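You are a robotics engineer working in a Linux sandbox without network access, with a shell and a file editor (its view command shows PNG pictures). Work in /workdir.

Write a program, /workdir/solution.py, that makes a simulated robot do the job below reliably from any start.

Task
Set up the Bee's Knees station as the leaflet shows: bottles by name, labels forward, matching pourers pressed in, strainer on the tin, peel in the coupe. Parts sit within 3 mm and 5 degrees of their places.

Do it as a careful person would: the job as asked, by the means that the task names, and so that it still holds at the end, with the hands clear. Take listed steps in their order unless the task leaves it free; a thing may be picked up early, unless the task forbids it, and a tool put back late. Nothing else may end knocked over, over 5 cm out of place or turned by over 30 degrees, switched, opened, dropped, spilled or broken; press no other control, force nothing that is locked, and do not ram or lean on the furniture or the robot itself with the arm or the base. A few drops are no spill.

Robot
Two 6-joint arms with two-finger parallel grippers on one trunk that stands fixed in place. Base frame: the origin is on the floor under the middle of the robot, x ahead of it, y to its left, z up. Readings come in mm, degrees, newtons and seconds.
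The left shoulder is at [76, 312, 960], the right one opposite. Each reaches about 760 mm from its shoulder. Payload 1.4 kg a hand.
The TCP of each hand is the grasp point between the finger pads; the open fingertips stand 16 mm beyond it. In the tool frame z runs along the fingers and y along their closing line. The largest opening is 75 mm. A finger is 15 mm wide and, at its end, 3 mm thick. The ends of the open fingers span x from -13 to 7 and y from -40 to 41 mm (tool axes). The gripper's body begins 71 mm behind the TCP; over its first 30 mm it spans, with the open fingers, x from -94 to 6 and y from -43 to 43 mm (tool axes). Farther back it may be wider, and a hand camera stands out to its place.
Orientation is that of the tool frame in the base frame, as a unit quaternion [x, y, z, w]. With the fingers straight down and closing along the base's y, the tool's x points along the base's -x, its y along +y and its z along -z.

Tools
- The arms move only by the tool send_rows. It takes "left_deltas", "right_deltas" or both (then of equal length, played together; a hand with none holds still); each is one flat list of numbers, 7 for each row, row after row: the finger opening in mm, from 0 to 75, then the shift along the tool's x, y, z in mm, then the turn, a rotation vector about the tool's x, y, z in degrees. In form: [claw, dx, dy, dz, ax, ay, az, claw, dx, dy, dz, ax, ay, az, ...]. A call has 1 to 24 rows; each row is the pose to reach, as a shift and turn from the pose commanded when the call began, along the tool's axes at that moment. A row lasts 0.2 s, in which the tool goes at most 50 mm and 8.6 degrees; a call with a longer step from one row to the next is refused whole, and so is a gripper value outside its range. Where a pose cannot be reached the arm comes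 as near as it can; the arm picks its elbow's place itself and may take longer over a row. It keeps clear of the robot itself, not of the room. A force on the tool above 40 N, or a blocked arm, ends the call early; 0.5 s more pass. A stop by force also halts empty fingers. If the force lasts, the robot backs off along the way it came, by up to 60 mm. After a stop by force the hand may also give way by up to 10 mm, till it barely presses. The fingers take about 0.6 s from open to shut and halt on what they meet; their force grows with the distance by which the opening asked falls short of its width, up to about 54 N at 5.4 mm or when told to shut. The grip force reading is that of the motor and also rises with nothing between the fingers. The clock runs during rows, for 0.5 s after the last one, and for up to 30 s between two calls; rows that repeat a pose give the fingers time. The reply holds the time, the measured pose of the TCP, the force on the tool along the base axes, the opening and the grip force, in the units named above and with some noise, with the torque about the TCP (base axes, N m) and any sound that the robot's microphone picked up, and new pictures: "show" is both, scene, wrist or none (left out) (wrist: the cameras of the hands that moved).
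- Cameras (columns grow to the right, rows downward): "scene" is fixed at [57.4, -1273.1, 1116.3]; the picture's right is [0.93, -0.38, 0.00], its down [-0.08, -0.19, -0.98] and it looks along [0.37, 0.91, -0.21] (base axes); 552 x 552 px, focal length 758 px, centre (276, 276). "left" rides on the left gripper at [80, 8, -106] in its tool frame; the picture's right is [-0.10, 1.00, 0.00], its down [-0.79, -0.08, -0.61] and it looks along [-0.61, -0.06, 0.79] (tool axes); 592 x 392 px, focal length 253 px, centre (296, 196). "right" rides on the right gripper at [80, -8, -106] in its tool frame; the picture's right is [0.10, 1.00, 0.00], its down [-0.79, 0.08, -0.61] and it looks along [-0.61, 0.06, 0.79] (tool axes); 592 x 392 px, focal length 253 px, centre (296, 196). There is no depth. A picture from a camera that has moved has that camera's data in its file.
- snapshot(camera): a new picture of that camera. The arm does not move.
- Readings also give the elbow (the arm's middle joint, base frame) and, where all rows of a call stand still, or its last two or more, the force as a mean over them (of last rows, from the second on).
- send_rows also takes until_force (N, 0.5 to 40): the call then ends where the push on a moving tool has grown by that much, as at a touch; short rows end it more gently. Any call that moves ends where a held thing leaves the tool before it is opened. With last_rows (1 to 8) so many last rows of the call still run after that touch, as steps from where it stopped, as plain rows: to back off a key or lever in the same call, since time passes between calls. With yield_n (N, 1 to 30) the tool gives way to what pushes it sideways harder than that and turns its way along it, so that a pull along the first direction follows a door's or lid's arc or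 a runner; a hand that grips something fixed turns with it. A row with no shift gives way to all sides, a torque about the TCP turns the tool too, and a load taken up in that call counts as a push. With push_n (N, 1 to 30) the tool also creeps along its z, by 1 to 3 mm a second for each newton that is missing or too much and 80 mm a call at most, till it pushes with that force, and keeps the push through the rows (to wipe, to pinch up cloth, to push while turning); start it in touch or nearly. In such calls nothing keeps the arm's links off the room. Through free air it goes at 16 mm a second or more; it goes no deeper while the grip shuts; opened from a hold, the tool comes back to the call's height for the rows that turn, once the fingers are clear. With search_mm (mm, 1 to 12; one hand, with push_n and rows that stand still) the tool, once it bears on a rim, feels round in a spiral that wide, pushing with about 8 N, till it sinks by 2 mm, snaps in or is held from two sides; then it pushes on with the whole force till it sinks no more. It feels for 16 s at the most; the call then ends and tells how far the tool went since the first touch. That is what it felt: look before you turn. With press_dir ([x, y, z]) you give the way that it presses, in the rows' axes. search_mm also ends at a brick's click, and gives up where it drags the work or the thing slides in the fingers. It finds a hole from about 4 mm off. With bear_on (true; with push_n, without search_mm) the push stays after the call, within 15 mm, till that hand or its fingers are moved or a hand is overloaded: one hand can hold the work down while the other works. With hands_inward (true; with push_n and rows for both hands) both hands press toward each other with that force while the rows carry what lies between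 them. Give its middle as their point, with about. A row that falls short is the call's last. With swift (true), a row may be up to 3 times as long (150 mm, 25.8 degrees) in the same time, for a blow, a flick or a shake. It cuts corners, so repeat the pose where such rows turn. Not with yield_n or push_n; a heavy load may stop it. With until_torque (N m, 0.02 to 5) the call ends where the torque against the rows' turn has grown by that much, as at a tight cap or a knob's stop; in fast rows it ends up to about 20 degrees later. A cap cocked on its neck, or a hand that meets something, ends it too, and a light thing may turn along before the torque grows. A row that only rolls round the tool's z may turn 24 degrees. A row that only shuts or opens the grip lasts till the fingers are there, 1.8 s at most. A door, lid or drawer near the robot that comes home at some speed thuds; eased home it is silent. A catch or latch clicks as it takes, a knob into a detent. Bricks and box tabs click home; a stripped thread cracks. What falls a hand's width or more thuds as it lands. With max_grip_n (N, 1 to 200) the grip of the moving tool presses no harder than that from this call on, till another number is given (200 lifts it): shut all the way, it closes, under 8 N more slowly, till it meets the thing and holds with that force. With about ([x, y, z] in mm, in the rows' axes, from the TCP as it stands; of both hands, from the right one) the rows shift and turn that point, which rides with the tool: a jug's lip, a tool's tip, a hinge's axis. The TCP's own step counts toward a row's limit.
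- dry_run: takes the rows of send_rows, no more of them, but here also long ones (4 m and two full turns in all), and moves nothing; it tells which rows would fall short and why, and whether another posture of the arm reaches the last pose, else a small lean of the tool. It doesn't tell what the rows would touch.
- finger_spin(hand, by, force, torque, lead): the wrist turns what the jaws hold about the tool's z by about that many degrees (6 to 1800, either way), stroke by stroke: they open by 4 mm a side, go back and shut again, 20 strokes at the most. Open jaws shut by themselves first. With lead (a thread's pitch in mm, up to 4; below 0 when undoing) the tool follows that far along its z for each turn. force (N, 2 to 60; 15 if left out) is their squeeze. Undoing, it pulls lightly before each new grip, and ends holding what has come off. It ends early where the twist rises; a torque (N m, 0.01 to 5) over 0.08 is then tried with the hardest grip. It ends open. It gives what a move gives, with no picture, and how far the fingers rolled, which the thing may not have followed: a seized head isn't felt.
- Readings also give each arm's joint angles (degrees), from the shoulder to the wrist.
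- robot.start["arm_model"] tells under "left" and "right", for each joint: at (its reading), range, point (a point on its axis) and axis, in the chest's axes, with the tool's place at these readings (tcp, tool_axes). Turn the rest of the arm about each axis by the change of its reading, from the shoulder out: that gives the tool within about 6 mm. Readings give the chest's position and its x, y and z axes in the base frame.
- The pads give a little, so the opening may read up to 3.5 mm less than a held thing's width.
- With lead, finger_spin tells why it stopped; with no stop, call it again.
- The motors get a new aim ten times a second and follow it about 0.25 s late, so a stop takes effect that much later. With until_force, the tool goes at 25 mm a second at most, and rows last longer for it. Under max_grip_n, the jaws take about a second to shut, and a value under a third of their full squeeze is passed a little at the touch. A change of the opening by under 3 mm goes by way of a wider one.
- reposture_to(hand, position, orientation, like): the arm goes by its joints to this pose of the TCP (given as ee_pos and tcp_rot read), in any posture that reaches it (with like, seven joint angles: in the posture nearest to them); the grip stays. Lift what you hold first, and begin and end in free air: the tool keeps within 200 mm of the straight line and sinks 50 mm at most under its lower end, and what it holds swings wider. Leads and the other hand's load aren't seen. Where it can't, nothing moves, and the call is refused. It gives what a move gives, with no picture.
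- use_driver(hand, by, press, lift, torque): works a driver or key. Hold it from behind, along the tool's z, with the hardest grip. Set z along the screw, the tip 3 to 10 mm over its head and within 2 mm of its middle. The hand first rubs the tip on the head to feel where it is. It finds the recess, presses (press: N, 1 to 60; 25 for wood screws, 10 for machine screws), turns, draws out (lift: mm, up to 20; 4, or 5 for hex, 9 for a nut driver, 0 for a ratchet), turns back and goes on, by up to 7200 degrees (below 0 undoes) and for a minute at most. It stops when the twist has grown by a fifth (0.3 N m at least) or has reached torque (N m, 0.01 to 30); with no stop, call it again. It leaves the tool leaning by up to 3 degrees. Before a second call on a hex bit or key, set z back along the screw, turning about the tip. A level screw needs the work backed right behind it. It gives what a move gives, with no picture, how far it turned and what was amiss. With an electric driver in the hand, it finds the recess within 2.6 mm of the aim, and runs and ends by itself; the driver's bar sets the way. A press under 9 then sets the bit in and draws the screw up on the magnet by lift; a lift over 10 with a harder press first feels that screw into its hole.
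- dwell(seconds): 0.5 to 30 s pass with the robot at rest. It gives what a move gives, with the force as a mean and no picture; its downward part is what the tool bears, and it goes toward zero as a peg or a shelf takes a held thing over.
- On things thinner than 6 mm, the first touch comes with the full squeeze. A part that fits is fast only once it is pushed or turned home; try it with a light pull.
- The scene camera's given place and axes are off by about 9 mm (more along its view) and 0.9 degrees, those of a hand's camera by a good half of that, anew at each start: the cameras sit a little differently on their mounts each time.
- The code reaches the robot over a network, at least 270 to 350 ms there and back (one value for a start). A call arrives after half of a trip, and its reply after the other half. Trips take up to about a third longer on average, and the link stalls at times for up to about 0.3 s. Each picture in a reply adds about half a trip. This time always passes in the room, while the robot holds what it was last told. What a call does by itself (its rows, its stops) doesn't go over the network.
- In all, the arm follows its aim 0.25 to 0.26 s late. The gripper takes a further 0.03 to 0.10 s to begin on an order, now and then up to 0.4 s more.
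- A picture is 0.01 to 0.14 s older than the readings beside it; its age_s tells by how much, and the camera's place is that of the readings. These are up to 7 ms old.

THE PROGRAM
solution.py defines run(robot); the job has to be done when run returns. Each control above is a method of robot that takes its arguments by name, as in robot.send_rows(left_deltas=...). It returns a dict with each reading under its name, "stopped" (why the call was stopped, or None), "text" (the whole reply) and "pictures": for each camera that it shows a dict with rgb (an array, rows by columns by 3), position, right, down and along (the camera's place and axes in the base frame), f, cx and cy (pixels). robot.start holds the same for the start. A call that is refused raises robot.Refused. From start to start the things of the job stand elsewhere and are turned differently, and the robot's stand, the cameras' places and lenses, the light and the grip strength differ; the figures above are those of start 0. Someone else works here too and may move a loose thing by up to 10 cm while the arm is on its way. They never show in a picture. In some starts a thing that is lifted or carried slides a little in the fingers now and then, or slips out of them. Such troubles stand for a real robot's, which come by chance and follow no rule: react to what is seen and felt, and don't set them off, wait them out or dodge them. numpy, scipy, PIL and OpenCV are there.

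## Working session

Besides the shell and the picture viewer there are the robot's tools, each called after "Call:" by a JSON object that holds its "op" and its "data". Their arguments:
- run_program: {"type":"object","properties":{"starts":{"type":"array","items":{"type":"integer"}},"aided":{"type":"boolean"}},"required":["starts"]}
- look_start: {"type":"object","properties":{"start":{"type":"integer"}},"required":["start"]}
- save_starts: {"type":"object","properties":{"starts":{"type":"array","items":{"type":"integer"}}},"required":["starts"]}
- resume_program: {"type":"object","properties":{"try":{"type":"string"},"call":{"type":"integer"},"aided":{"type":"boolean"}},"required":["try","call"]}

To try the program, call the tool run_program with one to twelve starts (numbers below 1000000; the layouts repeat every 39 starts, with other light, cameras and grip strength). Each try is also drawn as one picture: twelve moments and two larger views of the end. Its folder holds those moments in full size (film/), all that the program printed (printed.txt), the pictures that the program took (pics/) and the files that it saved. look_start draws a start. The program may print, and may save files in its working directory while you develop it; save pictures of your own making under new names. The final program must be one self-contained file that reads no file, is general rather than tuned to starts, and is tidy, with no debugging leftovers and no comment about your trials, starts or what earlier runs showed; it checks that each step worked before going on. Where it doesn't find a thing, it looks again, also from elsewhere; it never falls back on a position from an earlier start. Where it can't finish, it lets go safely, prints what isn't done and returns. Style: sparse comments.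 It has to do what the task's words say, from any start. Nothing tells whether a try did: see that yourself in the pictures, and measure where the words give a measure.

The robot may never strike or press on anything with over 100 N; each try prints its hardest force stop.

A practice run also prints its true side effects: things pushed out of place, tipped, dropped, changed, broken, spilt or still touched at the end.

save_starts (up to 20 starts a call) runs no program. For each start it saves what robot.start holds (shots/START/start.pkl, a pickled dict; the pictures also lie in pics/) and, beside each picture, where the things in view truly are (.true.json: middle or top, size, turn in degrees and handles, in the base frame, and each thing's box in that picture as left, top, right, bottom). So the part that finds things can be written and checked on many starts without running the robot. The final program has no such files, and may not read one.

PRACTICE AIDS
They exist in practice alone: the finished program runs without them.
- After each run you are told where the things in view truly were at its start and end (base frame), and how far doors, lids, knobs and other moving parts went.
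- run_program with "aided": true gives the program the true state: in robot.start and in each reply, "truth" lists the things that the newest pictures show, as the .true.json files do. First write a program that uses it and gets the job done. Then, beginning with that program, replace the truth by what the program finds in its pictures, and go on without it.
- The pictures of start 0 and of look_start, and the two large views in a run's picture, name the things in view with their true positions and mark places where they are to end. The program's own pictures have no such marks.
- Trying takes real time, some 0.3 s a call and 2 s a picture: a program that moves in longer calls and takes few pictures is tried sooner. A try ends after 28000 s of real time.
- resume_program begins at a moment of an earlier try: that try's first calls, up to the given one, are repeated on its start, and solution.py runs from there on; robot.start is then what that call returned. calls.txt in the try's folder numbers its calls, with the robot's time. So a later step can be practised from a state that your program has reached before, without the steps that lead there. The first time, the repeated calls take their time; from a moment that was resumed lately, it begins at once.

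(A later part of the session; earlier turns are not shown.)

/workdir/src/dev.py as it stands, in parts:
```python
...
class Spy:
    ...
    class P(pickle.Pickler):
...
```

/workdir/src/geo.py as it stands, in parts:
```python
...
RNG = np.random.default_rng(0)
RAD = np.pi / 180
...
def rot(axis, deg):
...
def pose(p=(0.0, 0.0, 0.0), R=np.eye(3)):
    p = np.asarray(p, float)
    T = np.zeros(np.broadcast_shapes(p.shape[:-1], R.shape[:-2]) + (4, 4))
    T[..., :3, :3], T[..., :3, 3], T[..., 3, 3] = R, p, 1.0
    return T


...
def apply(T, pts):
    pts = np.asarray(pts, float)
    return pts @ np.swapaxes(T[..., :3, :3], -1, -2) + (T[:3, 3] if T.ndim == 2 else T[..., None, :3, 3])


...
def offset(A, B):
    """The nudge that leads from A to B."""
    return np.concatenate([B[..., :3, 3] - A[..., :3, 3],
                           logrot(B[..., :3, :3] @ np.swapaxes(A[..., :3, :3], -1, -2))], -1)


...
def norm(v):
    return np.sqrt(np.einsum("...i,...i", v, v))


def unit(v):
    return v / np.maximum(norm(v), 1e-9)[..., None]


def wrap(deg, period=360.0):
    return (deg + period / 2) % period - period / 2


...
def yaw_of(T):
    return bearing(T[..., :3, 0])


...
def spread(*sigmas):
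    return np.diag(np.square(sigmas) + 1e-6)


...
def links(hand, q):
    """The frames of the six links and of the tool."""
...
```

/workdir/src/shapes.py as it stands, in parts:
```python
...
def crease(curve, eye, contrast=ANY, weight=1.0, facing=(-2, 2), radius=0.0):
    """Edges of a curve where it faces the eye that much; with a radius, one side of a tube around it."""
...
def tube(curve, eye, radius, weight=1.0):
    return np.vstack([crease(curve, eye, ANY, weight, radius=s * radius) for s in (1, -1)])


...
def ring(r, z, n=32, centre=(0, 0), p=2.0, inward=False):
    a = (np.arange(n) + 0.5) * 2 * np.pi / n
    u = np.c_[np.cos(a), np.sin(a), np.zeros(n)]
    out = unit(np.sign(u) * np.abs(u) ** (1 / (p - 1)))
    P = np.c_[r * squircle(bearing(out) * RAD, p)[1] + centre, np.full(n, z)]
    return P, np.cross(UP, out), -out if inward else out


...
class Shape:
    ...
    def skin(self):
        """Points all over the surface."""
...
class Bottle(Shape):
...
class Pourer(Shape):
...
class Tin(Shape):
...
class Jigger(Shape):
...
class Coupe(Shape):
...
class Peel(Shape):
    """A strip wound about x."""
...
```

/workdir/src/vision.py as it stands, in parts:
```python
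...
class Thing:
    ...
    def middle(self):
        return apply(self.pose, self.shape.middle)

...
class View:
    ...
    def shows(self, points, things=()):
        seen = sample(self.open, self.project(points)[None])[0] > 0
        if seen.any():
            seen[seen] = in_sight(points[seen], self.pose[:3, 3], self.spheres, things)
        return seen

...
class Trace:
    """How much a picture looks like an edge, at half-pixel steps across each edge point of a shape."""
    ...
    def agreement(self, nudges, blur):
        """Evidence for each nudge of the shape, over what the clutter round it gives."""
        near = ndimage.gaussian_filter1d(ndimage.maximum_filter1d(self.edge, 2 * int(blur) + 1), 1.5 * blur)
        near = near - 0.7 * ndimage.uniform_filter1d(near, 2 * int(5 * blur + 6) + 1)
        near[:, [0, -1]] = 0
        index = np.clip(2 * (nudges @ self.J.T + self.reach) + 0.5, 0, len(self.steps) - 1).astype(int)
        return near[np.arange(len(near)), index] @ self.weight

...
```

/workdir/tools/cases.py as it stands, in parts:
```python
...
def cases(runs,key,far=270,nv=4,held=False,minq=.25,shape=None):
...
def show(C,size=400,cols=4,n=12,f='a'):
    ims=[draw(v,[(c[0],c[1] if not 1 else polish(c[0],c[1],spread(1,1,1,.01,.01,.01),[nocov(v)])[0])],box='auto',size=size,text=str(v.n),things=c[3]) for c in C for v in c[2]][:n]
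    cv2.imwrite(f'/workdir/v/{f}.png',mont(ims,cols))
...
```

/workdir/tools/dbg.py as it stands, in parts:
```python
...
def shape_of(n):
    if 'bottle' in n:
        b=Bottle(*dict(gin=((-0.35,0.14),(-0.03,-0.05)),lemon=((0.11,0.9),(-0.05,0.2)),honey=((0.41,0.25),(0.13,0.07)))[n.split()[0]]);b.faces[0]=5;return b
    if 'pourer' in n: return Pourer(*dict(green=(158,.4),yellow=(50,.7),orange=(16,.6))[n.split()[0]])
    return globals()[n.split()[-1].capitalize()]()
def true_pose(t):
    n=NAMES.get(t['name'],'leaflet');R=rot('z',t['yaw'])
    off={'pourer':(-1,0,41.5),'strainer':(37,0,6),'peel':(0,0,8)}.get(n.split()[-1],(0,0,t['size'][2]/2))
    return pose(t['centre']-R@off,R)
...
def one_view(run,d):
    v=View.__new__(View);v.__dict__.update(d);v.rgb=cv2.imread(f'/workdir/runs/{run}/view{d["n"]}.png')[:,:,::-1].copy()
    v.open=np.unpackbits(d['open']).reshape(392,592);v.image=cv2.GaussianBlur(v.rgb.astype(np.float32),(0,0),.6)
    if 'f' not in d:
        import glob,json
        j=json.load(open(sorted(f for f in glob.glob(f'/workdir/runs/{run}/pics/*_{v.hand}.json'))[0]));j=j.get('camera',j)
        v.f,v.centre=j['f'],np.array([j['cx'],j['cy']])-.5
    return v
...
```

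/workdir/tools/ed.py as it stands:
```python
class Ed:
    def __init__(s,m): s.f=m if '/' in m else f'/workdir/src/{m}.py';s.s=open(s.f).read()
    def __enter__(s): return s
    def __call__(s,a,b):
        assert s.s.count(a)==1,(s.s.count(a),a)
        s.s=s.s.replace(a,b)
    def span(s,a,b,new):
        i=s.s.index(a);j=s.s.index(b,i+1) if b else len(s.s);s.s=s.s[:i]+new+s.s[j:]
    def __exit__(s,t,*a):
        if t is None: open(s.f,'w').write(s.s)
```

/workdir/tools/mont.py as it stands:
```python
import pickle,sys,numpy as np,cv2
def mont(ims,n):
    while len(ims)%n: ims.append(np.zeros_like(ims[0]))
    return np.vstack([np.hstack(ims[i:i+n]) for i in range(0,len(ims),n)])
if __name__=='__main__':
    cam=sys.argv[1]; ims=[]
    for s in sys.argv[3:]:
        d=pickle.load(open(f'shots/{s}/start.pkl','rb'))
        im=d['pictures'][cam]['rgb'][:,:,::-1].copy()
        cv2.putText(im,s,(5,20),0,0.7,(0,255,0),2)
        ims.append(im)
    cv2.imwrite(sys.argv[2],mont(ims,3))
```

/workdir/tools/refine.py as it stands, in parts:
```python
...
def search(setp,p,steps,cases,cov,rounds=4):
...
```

View /workdir/v/a.png

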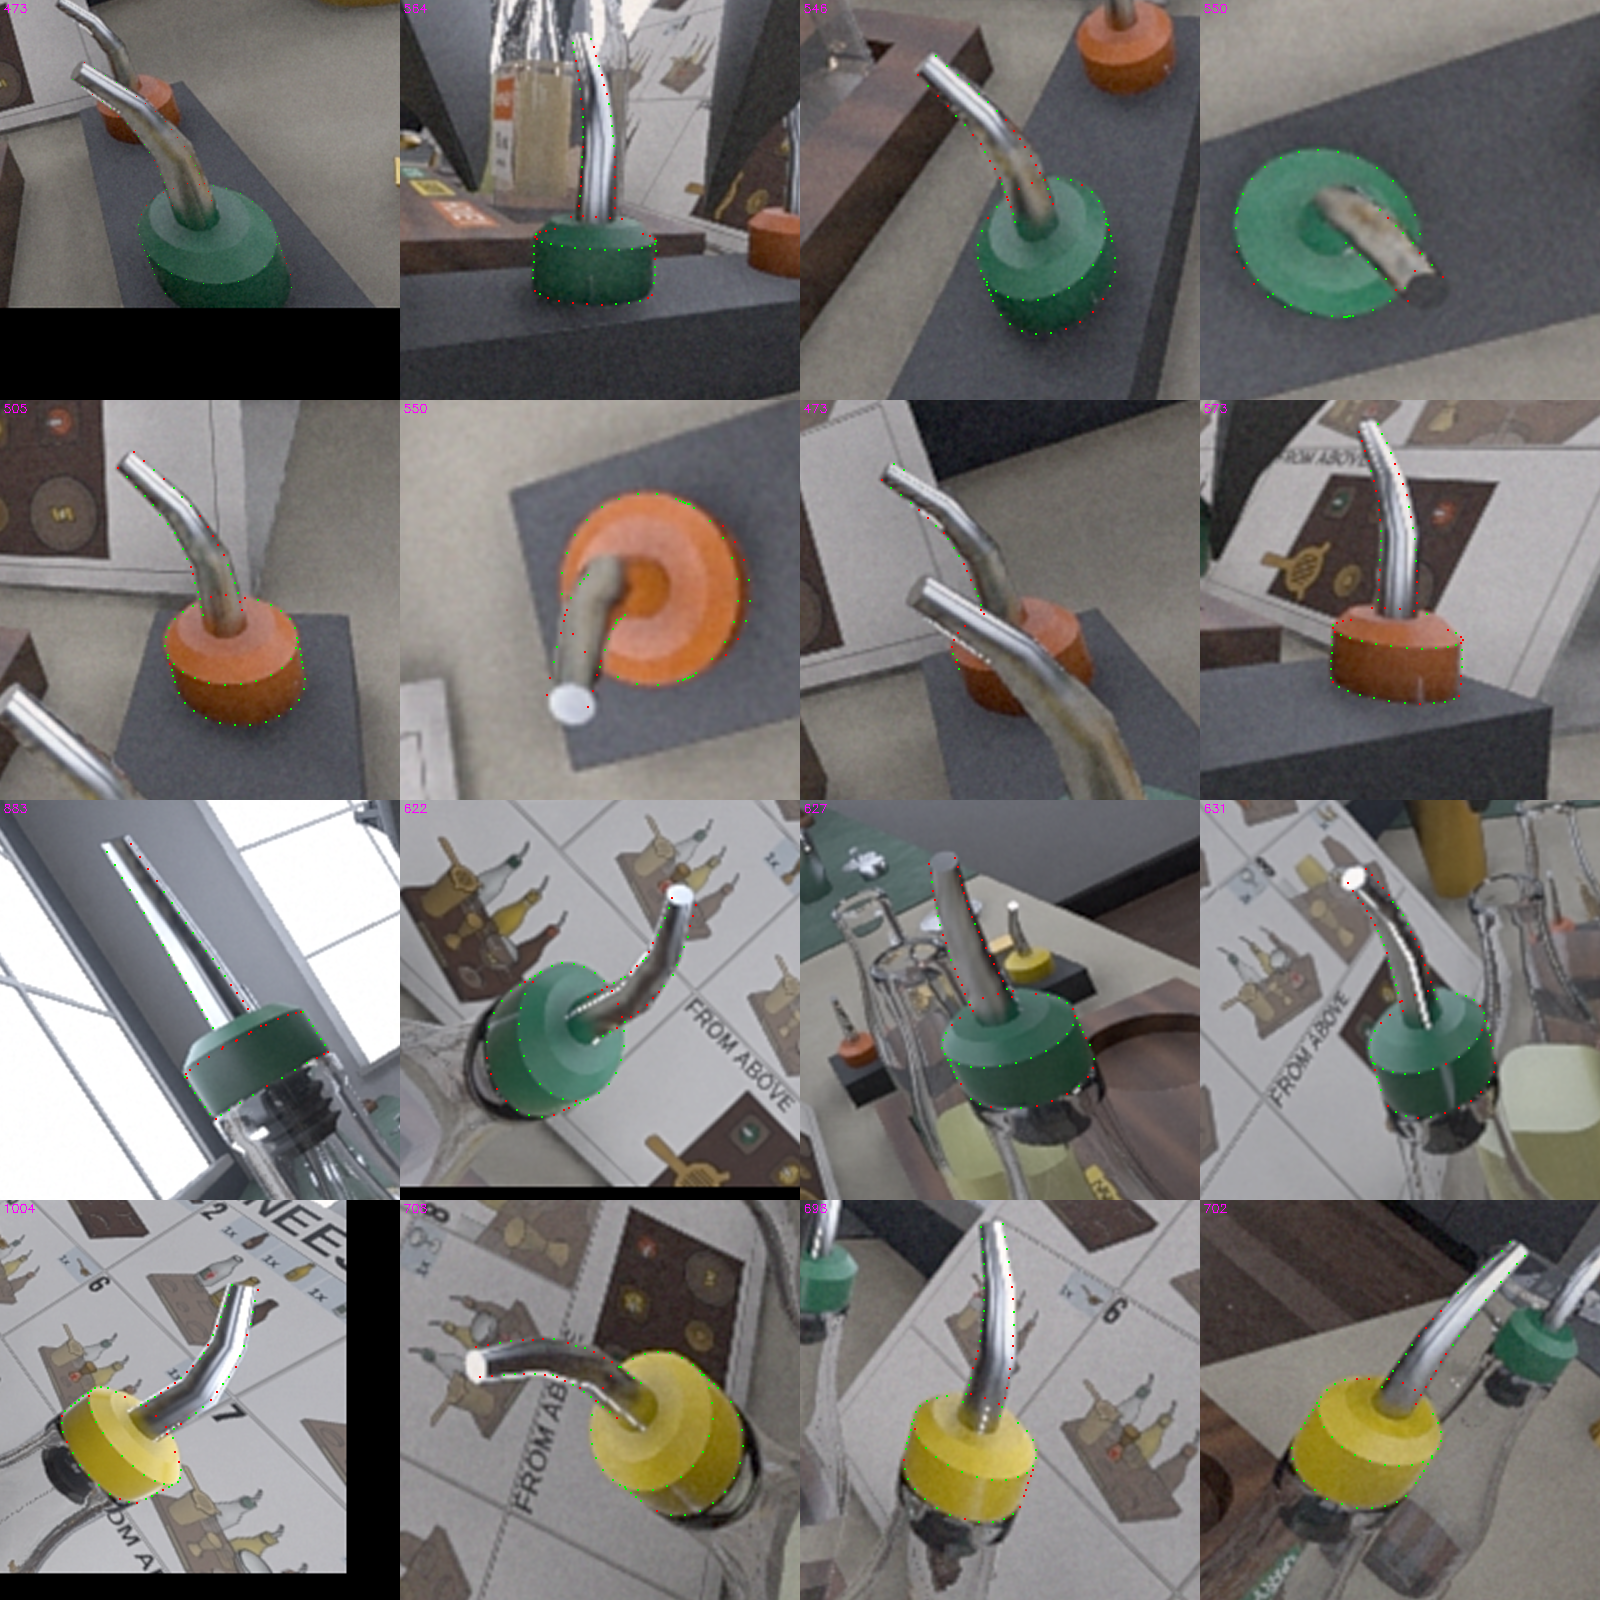

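```bash
cd /workdir; python - <<'E'
import sys;sys.path.insert(0,'/workdir/tools')
from ed import Ed
with Ed('shapes') as e:
    e("SPOUT = np.array([(0, 34, 4.6), (0, 44, 4.3), (-0.6, 52.5, 3.9), (-2.9, 62.5, 3.4), (-8.1, 72.5, 2.9), (-14.2, 82, 2.4)])",
      "SPOUT = np.array([(0, 34, 4.6), (0, 52, 3.9), (-4.5, 67, 3.2), (-14.2, 82, 2.4)])")
    e("""        low, high, top = self.PROFILE[2:]
        rows = np.vstack([tube((P, along, np.cross(along, eye - P)), eye, r)[across],
""","""        low, high, top = self.PROFILE[2:]
        x, height, radius = self.SPOUT[-1]
        mouth = [part @ rot("y", np.arcsin(along[-1, 0]) / RAD).T for part in ring(radius, 0, 12)]
        mouth[0] += (x, 0, height)
        rows = np.vstack([tube((P, along, np.cross(along, eye - P)), eye, r)[across],
                          crease(mouth, eye, facing=(-2 if along[-1] @ unit(eye - P[-1]) > 0.3 else 0, 2)),
""")
E
cat > /tmp/r.py <<'E'
import sys;sys.path.insert(0,'/workdir/tools')
from cases import *
R=['023_start0','025_start0','027_start0']
C=cases(R,'pourer',held=True,nv=6)
def yawerr(C): print([round(float(wrap(yaw_of(c[1])-yaw_of(c[4][3]@true_pose(c[4][4])),c[0].period)),1) for c in C])
yawerr(C)
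def setp(r0,x1,z1,r1,x2,z2,r2,x3,z3,r3,R,lo,hi,rt,zt):
    Pourer.SPOUT=np.array([(0,34,r0),(x1,z1,r1),(x2,z2,r2),(x3,z3,r3)]);Pourer.PROFILE=[(8,0),(8.8,17.9),(R,lo),(R,hi),(rt,zt)]
search(setp,[4.6,0,52,3.9,-4.5,67,3.2,-14.2,82,2.4,15,18,30.4,11.5,34],[.2,.3,1.5,.2,.3,.7,.2,.3,.4,.2,.1,.001,.2,.3,.3],C,spread(1,1,1,1,1,3),6)
yawerr(C);show(C[::3],n=16)
E
time python /tmp/r.py
```

```text
[4.8, -1.2, 1.5, -0.4, -0.6, 2.7, 5.5, 0.3, 1.0, -6.5, -1.2, -1.1]
start 0.381
0.403 [  4.9    0.3   54.25   4.13  -4.5   67.27   3.4  -13.86  81.4    2.59  15.09  18.    30.58  11.95  34.3 ]
0.411 [  5.06   0.44  54.18   4.2   -4.26  67.27   3.39 -13.86  81.4    2.59  15.09  18.    30.74  12.22  34.24]
0.410 [  5.25   0.16  55.14   4.2   -4.26  67.13   3.39 -13.86  81.4    2.59  15.09  18.    30.73  12.51  34.24]
0.409 [  5.35   0.    55.14   4.2   -4.24  67.1    3.37 -13.86  81.4    2.59  15.09  18.    30.73  12.67  34.24]
0.409 [  5.23   0.    54.9    4.2   -4.37  67.1    3.46 -13.87  81.4    2.59  15.09  18.    30.73  12.67  34.24]
0.410 [  5.17   0.15  54.81   4.19  -4.22  67.1    3.45 -13.87  81.4    2.59  15.04  18.    30.71  12.67  34.14]
[0.4, 1.2, -0.1, -0.8, 0.1, 1.6, 0.8, -0.3, -0.0, -2.7, 0.7, -0.0]
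real	1m17.762s
user	1m17.234s
sys	0m0.247s
```

```bash
cd /workdir; python - <<'E'
import sys;sys.path.insert(0,'/workdir/tools')
from ed import Ed
with Ed('shapes') as e:
    e("SPOUT = np.array([(0, 34, 4.6), (0, 52, 3.9), (-4.5, 67, 3.2), (-14.2, 82, 2.4)])","SPOUT = np.array([(0, 34, 5.1), (0, 55, 4.2), (-4.2, 67, 3.45), (-13.9, 81.3, 2.6)])")
    e("(15.0, 30.4), (11.5, 34)]","(15.0, 30.7), (12.5, 34.1)]")
with Ed('/workdir/tools/cases.py') as e:
    e.s+='''def yawerr(C): print([round(float(wrap(yaw_of(c[1])-yaw_of(c[4][3]@true_pose(c[4][4])),c[0].period)),1) for c in C])
def poserr(C): print(*[(apply(c[1],c[0].middle)-apply(c[4][3]@true_pose(c[4][4]),c[0].middle)).round(1) for c in C])
'''
E
cat > /tmp/r.py <<'E'
import sys;sys.path.insert(0,'/workdir/tools')
from cases import *
R=['023_start0','025_start0','027_start0']
C=cases(R,'bottle',held=True,nv=4);yawerr(C);poserr(C)
D=cases(R,'tin',held=True,nv=4,minq=.15);poserr(D)
for c in C: c[2]=c[2][1:3]
show(C[:4]+D,n=16)
E
time python /tmp/r.py
```

```text
[1.5, -0.2, -1.4, -2.7, -0.6, 1.6, 0.7, -0.7, 1.6, 1.2, 1.0, -3.0, -0.2, -0.1, 0.4, 0.6, -0.3, -0.9]
[ 0.1 -0.5  1.1] [ 0.4 -0.   0.8] [ 0.2 -0.3  1. ] [0.2 0.6 0.7] [-0.2 -0.3  1.6] [-0.2  0.2  0.3] [0.4 0.3 0.8] [0.1 0.9 0.9] [-0.2  0.   0.4] [-2.1  0.4  0.3] [-0.3  0.7  0.1] [ 2.3  1.  -0.1] [ 0.2  0.8 -0.4] [-0.6  0.6  0.6] [-0.7  0.9  1.2] [-0.8  0.3  0.1] [-0.5 -0.   0.4] [-1.4 -0.4  0.9]
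[-1.2 -0.2  2.2] [-0.9  0.5  0.7]
real	0m9.092s
user	0m8.736s
sys	0m0.357s
```

View /workdir/v/a.png

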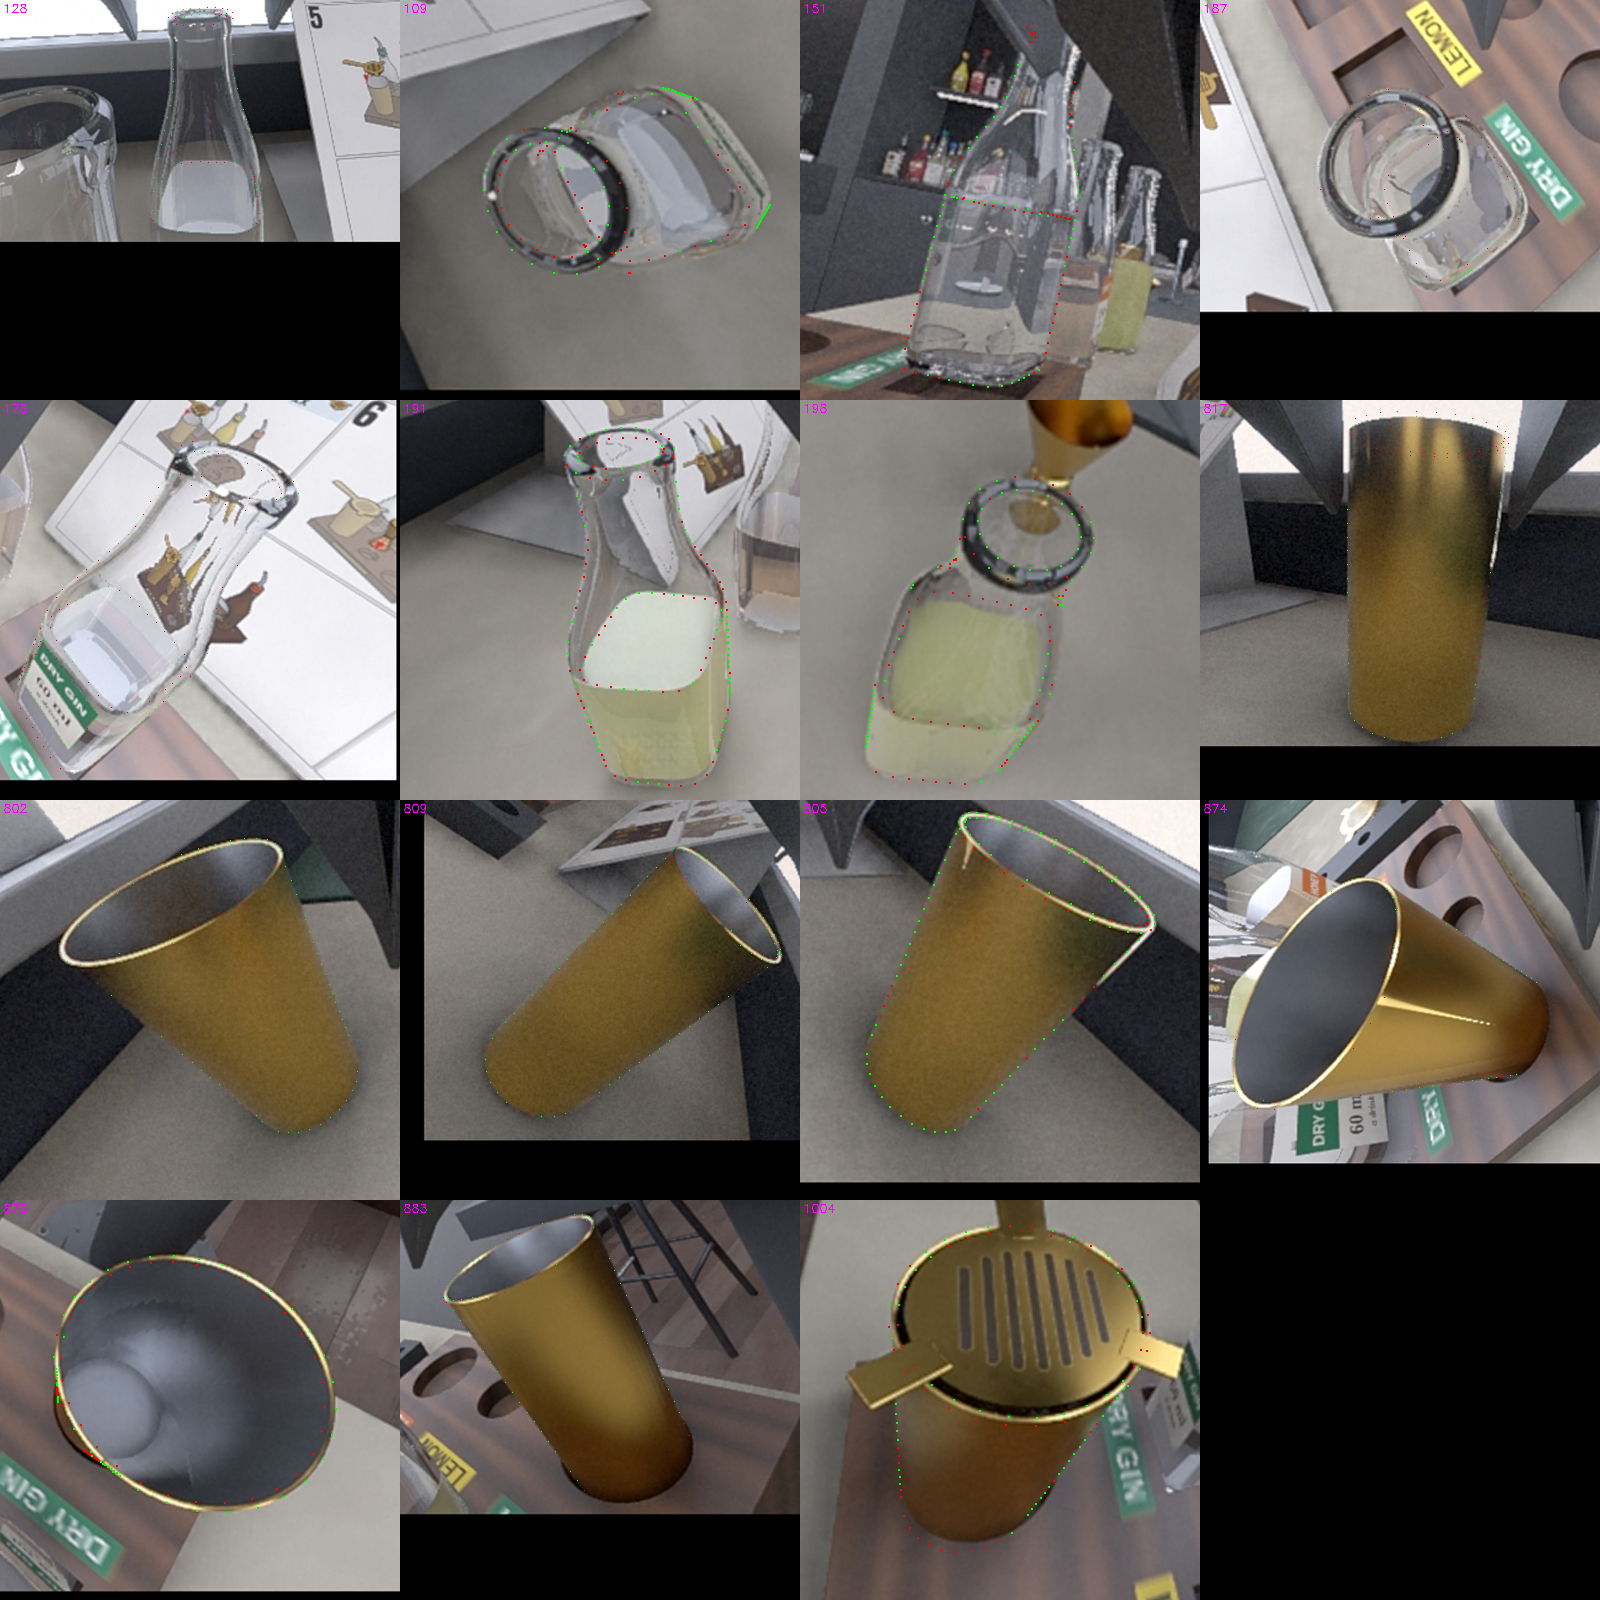

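```bash
cd /workdir; cat > /tmp/r1.py <<'E'
import sys;sys.path.insert(0,'/workdir/tools')
from cases import *
R=['023_start0','025_start0','027_start0']
C=cases(R,'bottle',held=True,nv=4);yawerr(C)
def setp(r,p,r1,p1,r2,p2,r3,r4,r5,r6,lr,lz,lt,qr,qz,face,a,lo,mid,hi):
    Bottle.PROFILE=[(r,0,p),(r,85,p),(r1,97,p1),(r2,112,p2),(r3,125,1.85),(r4,136,2),(r5,146,2),(r6,165,2),(15.1,167,2),(15.1,170,2)]
    Bottle.LIP=(lr,lz,lt);Bottle.LIQUID=(qr,qz);Bottle.FACE=face;Bottle.LABEL=(a,lo,mid,hi)
search(setp,[25.7,1.25,24.4,1.33,20.8,1.55,17.3,14.9,14.5,14.5,13.5,168.9,1.6,23.6,77.7,26.4,17.4,30,55.5,73],[.3,.02,.3,.03,.3,.05,.3,.3,.3,.3,.25,.4,.2,.5,.5,.3,.3,.4,.3,.3],C,spread(1,1,.1,.5,.5,3),4)
yawerr(C);poserr(C)
E
cat > /tmp/r2.py <<'E'
import sys;sys.path.insert(0,'/workdir/tools')
from cases import *
R=['023_start0','025_start0','027_start0']
print('tin');C=cases(R,'tin',held=True,nv=8,far=330,minq=.15)
def setp(a,b,r,z,t): Tin.PROFILE=[(a,0),(b,120)];Tin.RIM=(r,z,t);Tin.outline=ring(r,z)
search(setp,[27.3,37.5,37,119.2,1.05],[.3,.3,.3,.5,.15],C,spread(1,1,1,.5,.5,0),5);poserr(C)
print('jigger');C=cases(R,'jigger',held=True,nv=8,far=330,minq=.15)
def setp(a,b,c,d,r,z,t): Jigger.PROFILE=[(a,0),(b,35),(c,42),(d,92)];Jigger.RIM=(r,z,t);Jigger.outline=ring(r,z,24)
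search(setp,[20,9,8.4,23.3,22.8,92,.5],[.3,.3,.3,.3,.3,.5,.15],C,spread(1,1,1,.5,.5,0),5);poserr(C)
print('coupe');C=cases(R,'coupe',held=True,nv=8,far=330,minq=.15)
def setp(f,s,a,b,c,d,e,r,z,t): Coupe.PROFILE=[(f,0),(f,2),(10,7),(s,15),(s,56),(8,62),(a,70),(b,80),(c,92),(d,105),(e,118)];Coupe.RIM=(r,z,t);Coupe.outline=ring(r,z,40)
search(setp,[34,5,20,32,40,44,44.5,43.3,116.9,1.3],[.4,.4,2,1.5,1,.6,.4,.3,.5,.2],C,spread(1,1,1,.5,.5,0),6);poserr(C);show(C,n=12,f='b')
print('peel');C=cases(R,'peel',held=True,nv=8,far=330,minq=.15)
def setp(*p): Peel.WIND=p
search(setp,Peel.WIND,[.3,.5,.3,8,6],C,spread(1,1,1,.5,.5,3),8);poserr(C);yawerr(C);show(C,n=8)
E
python /tmp/r1.py > /tmp/r1.txt & python /tmp/r2.py | awk '/^0\./{l=$0;next}{if(l)print l;l="";print}'; wait; cat /tmp/r1.txt
```

```text
tin
start 0.345
0.381 [ 27.68  37.73  37.44 119.     0.67]
[ 0.1 -0.6  1.2] [-0.5  0.2  2.1] [-0.6  0.4  1.1]
jigger
start 0.432
0.450 [19.9   9.57  8.24 23.32 23.1  92.03  0.41]
[ 0.3 -0.1  0.7] [-0.1  0.8  1.2] [-0.8  0.   0.2]
coupe
start 0.258
0.270 [ 34.19   4.77  17.57  32.58  40.96  44.77  44.38  43.25 115.22   1.39]
[ 0.2 -1.   2. ] [-0.6  0.3  1.5] [-1.7 -0.4  1.7] [-0.2 -2.3  2.8] [-0.5  0.1  1.7]
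peel
start 0.354
0.368 [   7.29   12.7     4.45 -272.73    5.66]
[-1.9  0.2  0.5]
[-0.6]
[1.5, -0.2, -1.4, -2.7, -0.6, 1.6, 0.7, -0.7, 1.6, 1.2, 1.0, -3.0, -0.2, -0.1, 0.4, 0.6, -0.3, -0.9]
start 0.349
0.363 [ 25.96   1.25  24.57   1.33  20.8    1.55  17.3   15.18  14.5   14.8   13.49 168.94   1.4   23.6   78.45  26.71  17.07  29.74  55.05  73.  ]
0.368 [ 25.93   1.26  24.33   1.33  20.65   1.57  17.38  15.24  14.48  14.44  13.49 168.94   1.4   23.94  78.96  26.77  17.07  29.42  54.97  73.  ]
0.372 [ 25.9    1.26  24.14   1.32  20.84   1.57  17.45  15.25  14.54  14.44  13.33 168.94   1.4   23.94  79.28  26.68  17.07  29.33  54.88  72.81]
0.372 [ 25.9    1.27  24.14   1.32  20.84   1.57  17.45  15.27  14.54  14.44  13.33 168.94   1.35  23.94  79.28  26.53  17.07  29.33  54.86  72.81]
[0.4, 0.0, -0.9, 0.0, 1.7, 1.1, -1.2, -0.3, -0.2, 0.6, 0.3, -2.6, 0.0, -0.1, 0.1, -0.1, 0.3, -0.5]
[ 0.1 -0.4  1.1] [0.7 0.3 0.9] [ 0.4 -0.5  1. ] [-0.4  0.9  0.7] [-0.5  0.4  1.5] [0.1 0.2 0.4] [0.4 0.5 0.8] [-0.2  0.9  0.9] [-0.1 -0.1  0.7] [-1.6  0.4  0.7] [-0.1  0.6  0.6] [ 2.1  1.2 -0.1] [ 0.2  0.6 -0.3] [-0.2  0.6  0.8] [-0.5  0.7  1.2] [-0.5  0.2  0.6] [-0.2  0.3  0.6] [-1.2  0.2  1. ]
```

View /workdir/v/a.png

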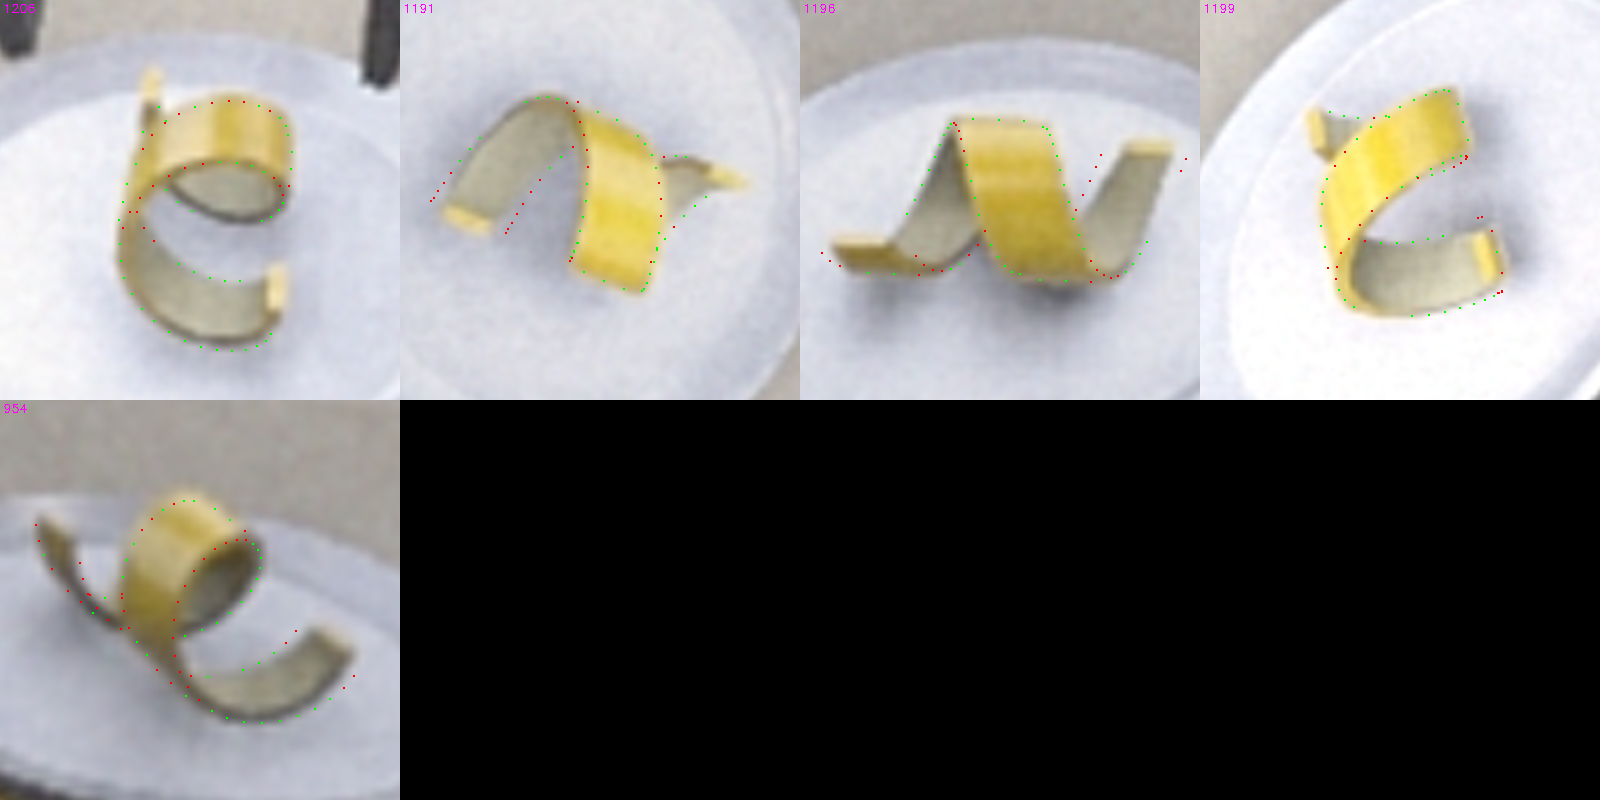

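View /workdir/v/b.png

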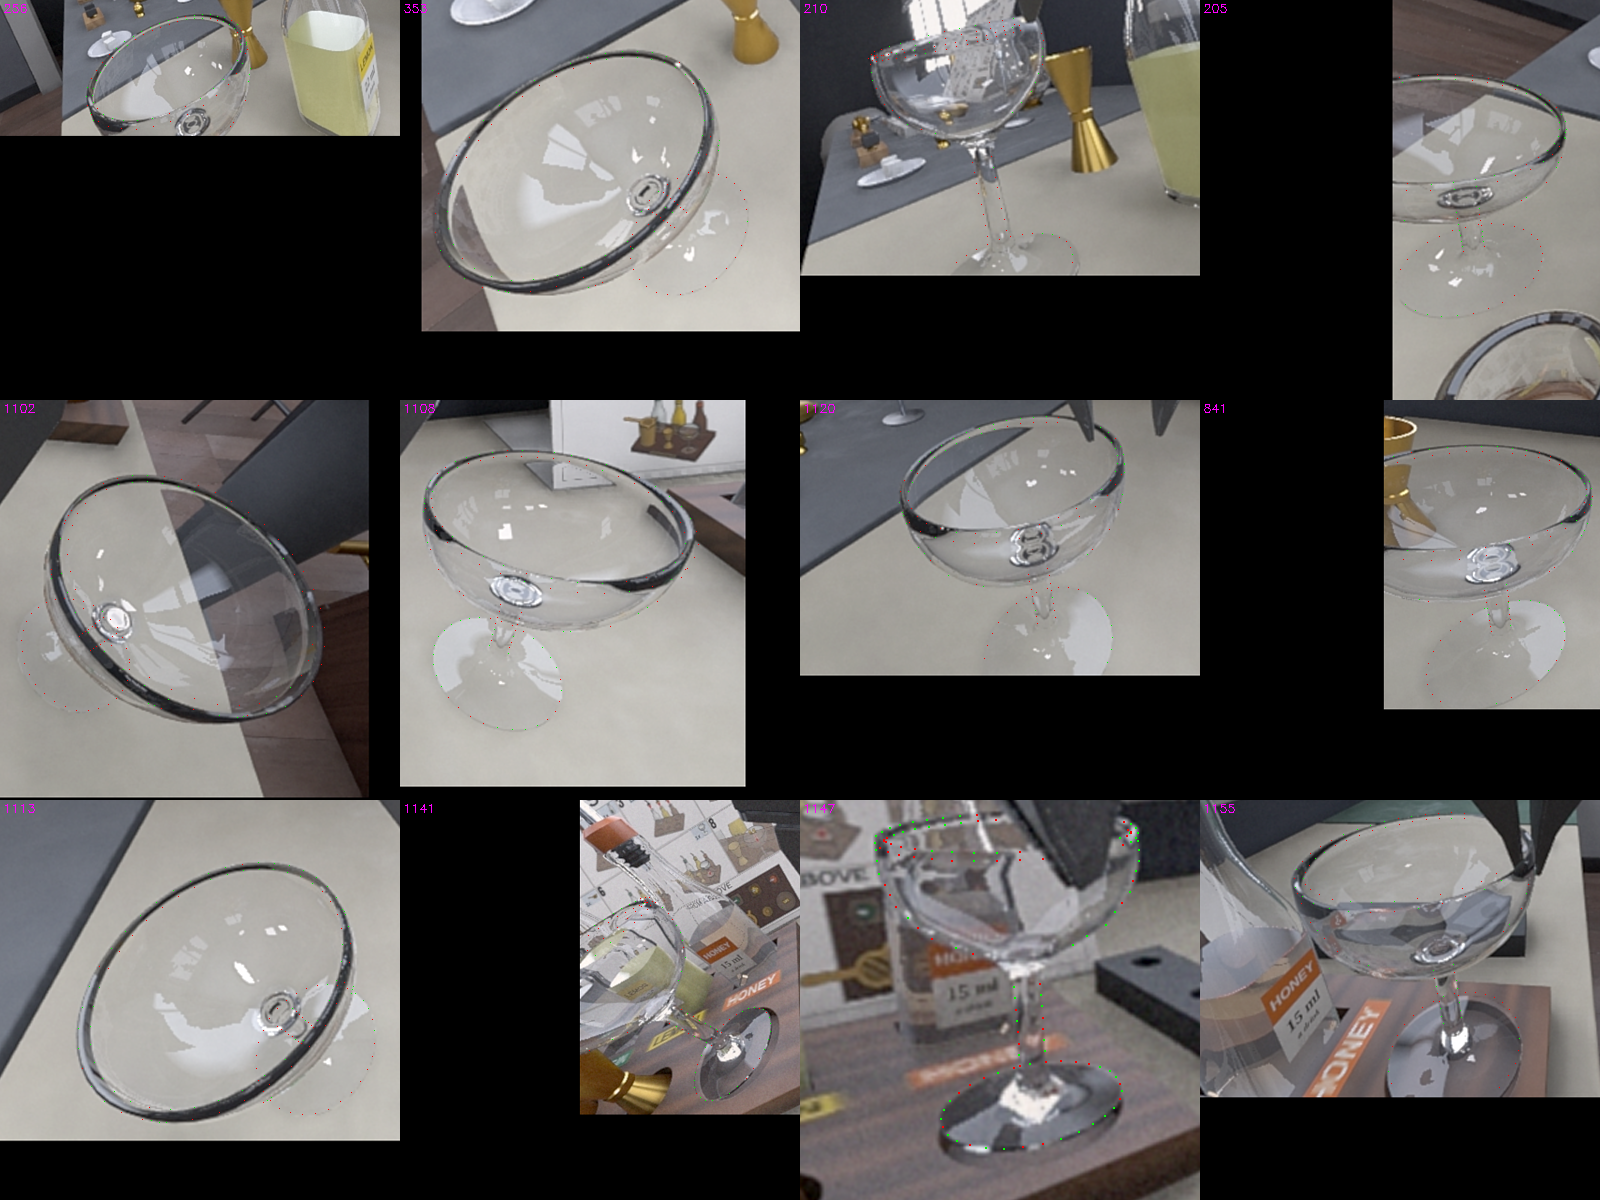

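```bash
cd /workdir; python - <<'E'
import sys;sys.path.insert(0,'/workdir/tools')
from ed import Ed
with Ed('shapes') as e:
    e.span("    HEIGHT, FACE = 170.0, 26.4","    outline, period = ring(*LIP","""    HEIGHT, FACE = 170.0, 26.5
    LABEL = (17.1, 29.8, 55.3, 73.2)
    PROFILE = [(25.9, 0, 1.26), (25.9, 85, 1.26), (24.2, 97, 1.32), (20.9, 112, 1.57), (17.5, 125, 1.85),
               (15.3, 136, 2.0), (14.5, 146, 2.0), (14.5, 165, 2.0), (15.1, 167, 2.0), (15.1, 170, 2.0)]
    LIQUID = (23.9, 79.5)
    LIP = (13.4, 169.3, 1.4)
""")
    e("PROFILE = [(27.3, 0), (37.5, 120)]\n    RIM = (37.0, 119.2, 1.05)","PROFILE = [(27.6, 0), (37.7, 120)]\n    RIM = (37.4, 119.7, 0.7)")
    e("PROFILE = [(20.0, 0), (9.0, 35), (8.4, 42), (23.3, 92)]\n    RIM = (22.8, 92.0, 0.5)","PROFILE = [(20.0, 0), (9.5, 35), (8.3, 42), (23.3, 92)]\n    RIM = (23.1, 92.3, 0.45)")
    e("""[(34.0, 0), (34.0, 2), (10.0, 7), (5.0, 15), (5.0, 56), (8.0, 62), (20.0, 70), (32.0, 80),
               (40.0, 92), (44.0, 105), (44.5, 118)]
    RIM = (43.3, 116.9, 1.3)""","""[(34.1, 0), (34.1, 2), (10.0, 7), (4.8, 15), (4.8, 56), (7.0, 65), (17.5, 71), (32.5, 81),
               (41.0, 93), (44.7, 106), (44.5, 118)]
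    RIM = (43.3, 116.4, 1.4)""")
    e("crease(ring(self.PROFILE[0][0], 1.0), eye, weight=0.5)","crease(ring(*self.PROFILE[1]), eye, weight=0.5)")
    e("WIND = (7.3, 12.8, 4.3, -275.0, 0.0)","WIND = (7.3, 12.8, 4.6, 2.0, -275.0, 4.0)")
    e("r, reach, half, sweep, phase = self.WIND\n        u = np.linspace(-0.97, 0.97, 44)\n        a = (sweep * u + phase) * RAD",
      "r, reach, widest, taper, sweep, phase = self.WIND\n        u = np.linspace(-0.97, 0.97, 44)\n        a, half = (sweep * u + phase) * RAD, widest - taper * u[:, None] ** 2")
    e("(np.abs(wrap(turn) * reach / sweep) < half) & (np.abs(through[:, 0]) < reach + half)","(np.abs(wrap(turn) * reach / sweep) < widest) & (np.abs(through[:, 0]) < self.half[0])")
E
cat > /tmp/r2.py <<'E'
import sys;sys.path.insert(0,'/workdir/tools')
from cases import *
R=['023_start0','025_start0','027_start0']
C=cases(R,'peel',held=True,nv=8,far=330,minq=.15)
def setp(*p): Peel.WIND=p
search(setp,Peel.WIND,[.3,.5,.3,.4,8,6],C,spread(1,1,1,.5,.5,3),8);poserr(C);yawerr(C)
E
python /tmp/r2.py | tail -3
cat > tools/audit.py <<'E'
import sys;sys.path.insert(0,'/workdir/tools')
from cases import *
SH={n:shape_of(n) for n in NAMES.values()}
shifts=RNG.normal(size=(150,6))*(2,2,1.5,0,0,0)
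def score(v,t,T,oth):
    tr=Trace(v,t.shape,T,spread(2,2,2,0,0,0),oth)
    if len(tr.weight)<20: return None
    return tr.agreement(shifts,1.0).max()/tr.weight.sum()
S={};t0=time.time();k=0
for run in sys.argv[1:]:
    for d in pickle.load(open(f'/workdir/runs/{run}/log.pkl','rb'))[0]:
        v=one_view(run,d);th=[Thing(n,SH[n],P) for n,P in v.est.items()];k+=1
        for t in th:
            if t.name in v.held or t.name=='leaflet' or norm(t.middle()-v.pose[:3,3])>420: continue
            oth=[o for o in th if o is not t]
            if v.shows(apply(t.pose,t.shape.skin()[::2]),oth).mean()<.6: continue
            a=score(v,t,t.pose,oth)
            if a is None: continue
            T=pose(rot('z',RNG.uniform(0,360))@[RNG.uniform(25,100),0,0])@t.pose;b=score(v,t,T,oth)
            S.setdefault(t.name.split()[-1],[]).append((a,np.nan if b is None else b))
print(k,time.time()-t0)
for n,s in S.items():
    s=np.array(s);print(n,len(s),'there',np.percentile(s[:,0],[1,5,20,50]),'gone',np.nanpercentile(s[:,1],[50,80,95,99]))
E
python tools/audit.py 023_start0 025_start0 027_start0
```

```text
0.397 [   7.21   12.94    4.98    1.68 -271.7     2.73]
[-1.8  0.2  0.1]
[-0.3]
183 7.096822738647461
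bottle 123 there [0.18 0.26 0.29 0.34] gone [0.1  0.15 0.21 0.28]
coupe 22 there [0.23 0.26 0.29 0.31] gone [0.07 0.1  0.11 0.11]
jigger 31 there [0.38 0.4  0.42 0.49] gone [0.08 0.11 0.13 0.14]
holder 29 there [0.38 0.39 0.47 0.61] gone [0.06 0.17 0.4  0.42]
pourer 99 there [0.3  0.31 0.35 0.39] gone [0.09 0.13 0.17 0.29]
strainer 28 there [0.35 0.39 0.5  0.54] gone [0.09 0.15 0.24 0.3 ]
tin 21 there [0.31 0.37 0.41 0.44] gone [0.08 0.12 0.23 0.24]
dish 15 there [0.54 0.54 0.58 0.61] gone [0.03 0.08 0.14 0.14]
peel 16 there [0.19 0.19 0.23 0.28] gone [0.03 0.04 0.05 0.05]
board 5 there [0.45 0.46 0.5  0.51] gone [0.09 0.09 0.12 0.13]
```

```bash
cd /workdir; cp -r src /tmp/src_bak1; python - <<'E'
import sys,pickle;sys.path.insert(0,'/workdir/tools')
from dbg import *
for run in ('023_start0','025_start0','027_start0'):
    J=pickle.load(open(f'runs/{run}/joints.pkl','rb'))
    M=np.array([np.r_[norm(offset(links(h,q)[-1],c)[:3]),norm(offset(links(h,q)[-1],c)[3:]),l] for n,h,q,c,l in J])
    for m in (M[M[:,2]<.2],M[M[:,2]>.2]):
        if len(m): print(run,np.percentile(m[:,:2],[50,90,99,100],axis=0).T)
E
grep -n "gripped\|MOVE" runs/02[357]_start0/notes.txt | cut -c1-150
```

```text
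023_start0 [[3.18 5.26 6.61 6.81]
 [0.48 0.74 0.85 0.92]]
023_start0 [[25.87 38.2  41.26 41.58]
 [ 4.78  6.02  6.22  6.23]]
025_start0 [[  2.64   4.68  43.62 101.88]
 [  0.42   0.7    7.32  17.6 ]]
025_start0 [[31.63 45.61 47.89 50.81]
 [ 5.52  6.87  7.24  7.34]]
027_start0 [[ 2.94  9.18 51.57 86.03]
 [ 0.49  1.68  9.38 14.62]]
runs/023_start0/notes.txt:11:MOVE gin bottle left [  1.   -5.6 154.3] 135.0 to [533.2  55.5 750. ] -89.45 True
runs/023_start0/notes.txt:22: gripped 29.8 28
runs/023_start0/notes.txt:76:MOVE lemon bottle left [ -3.6   4.3 154.3] 135.0 to [556.7 284.7 740. ] 20.0 False
runs/023_start0/notes.txt:86: gripped 34.9 28
runs/025_start0/notes.txt:18:MOVE lemon bottle left [ -3.2   5.5 163.3] 135.0 to [556.7 284.7 740. ] 10.0 False
runs/025_start0/notes.txt:30: gripped 30.1 28
runs/025_start0/notes.txt:61:MOVE lemon bottle left [ -4.9  -4.1 163.3] 135.0 to [534.1 -39.5 750. ] -89.45 True
runs/025_start0/notes.txt:72: gripped 29.8 28
runs/025_start0/notes.txt:150:MOVE honey bottle left [ -4.9   4.1 163.3] 135.0 to [516.7 184.7 740. ] -30.0 False
runs/025_start0/notes.txt:163: gripped 29.4 28
runs/025_start0/notes.txt:195:MOVE honey bottle left [ -3.4  -6.  161.9] 125.0 to [ 535.  -134.5  750. ] -89.45 True
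runs/025_start0/notes.txt:209: gripped 30.1 28
runs/025_start0/notes.txt:310:MOVE green pourer right [ 6.  -3.4 35.6] 130.0 to [533.3  55.3 901.9] -89.45 True
runs/025_start0/notes.txt:324: gripped 28.2 30
runs/027_start0/notes.txt:12:MOVE green pourer right [ 6.  -3.4 35.6] 130.0 to [533.3  55.3 901.9] -89.45 True
runs/027_start0/notes.txt:22: gripped 28.2 29
runs/027_start0/notes.txt:102:MOVE yellow pourer right [ 3.7 -4.4 36.8] 140.0 to [534.7 -39.7 901.5] -89.45 True
runs/027_start0/notes.txt:113: gripped 28.5 29
runs/027_start0/notes.txt:183:MOVE orange pourer right [ 3.7 -4.4 36.8] 140.0 to [ 533.3 -132.5  902. ] -89.45 True
runs/027_start0/notes.txt:193: gripped 28.2 29
runs/027_start0/notes.txt:279:MOVE tin right [-7.2 -2.6 72.4] 122.0 to [427.2  54.5 750. ] -9.45 True
runs/027_start0/notes.txt:289: gripped 69.4 66
runs/027_start0/notes.txt:352:MOVE strainer right [56.   0.  19.5] 180.0 to [ 476.7 -375.3  740. ] -90.0 False
runs/027_start0/notes.txt:362: gripped 17.3 17
runs/027_start0/notes.txt:392:MOVE strainer right [51.5  0.  20.9] 150.0 to [426.1  54.2 860.4] 90.55 True
runs/027_start0/notes.txt:404: gripped 17.3 17
runs/027_start0/notes.txt:466:MOVE jigger left [-4.7  0.8 97.4] 150.0 to [428.1 -40.5 750. ] -59.45 True
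runs/027_start0/notes.txt:476: gripped 45.4 46
runs/027_start0/notes.txt:531:MOVE coupe left [ 17.6 -39.5 122.4] 150.0 to [ 429.  -135.5  750. ] -109.45 True
runs/027_start0/notes.txt:543: gripped 4.2 3
runs/027_start0/notes.txt:600:MOVE peel right [ 3.1 -0.  20.4] 160.0 to [ 429.5 -134.2  819.9] -89.45 True
runs/027_start0/notes.txt:614: gripped 15.0 16
```

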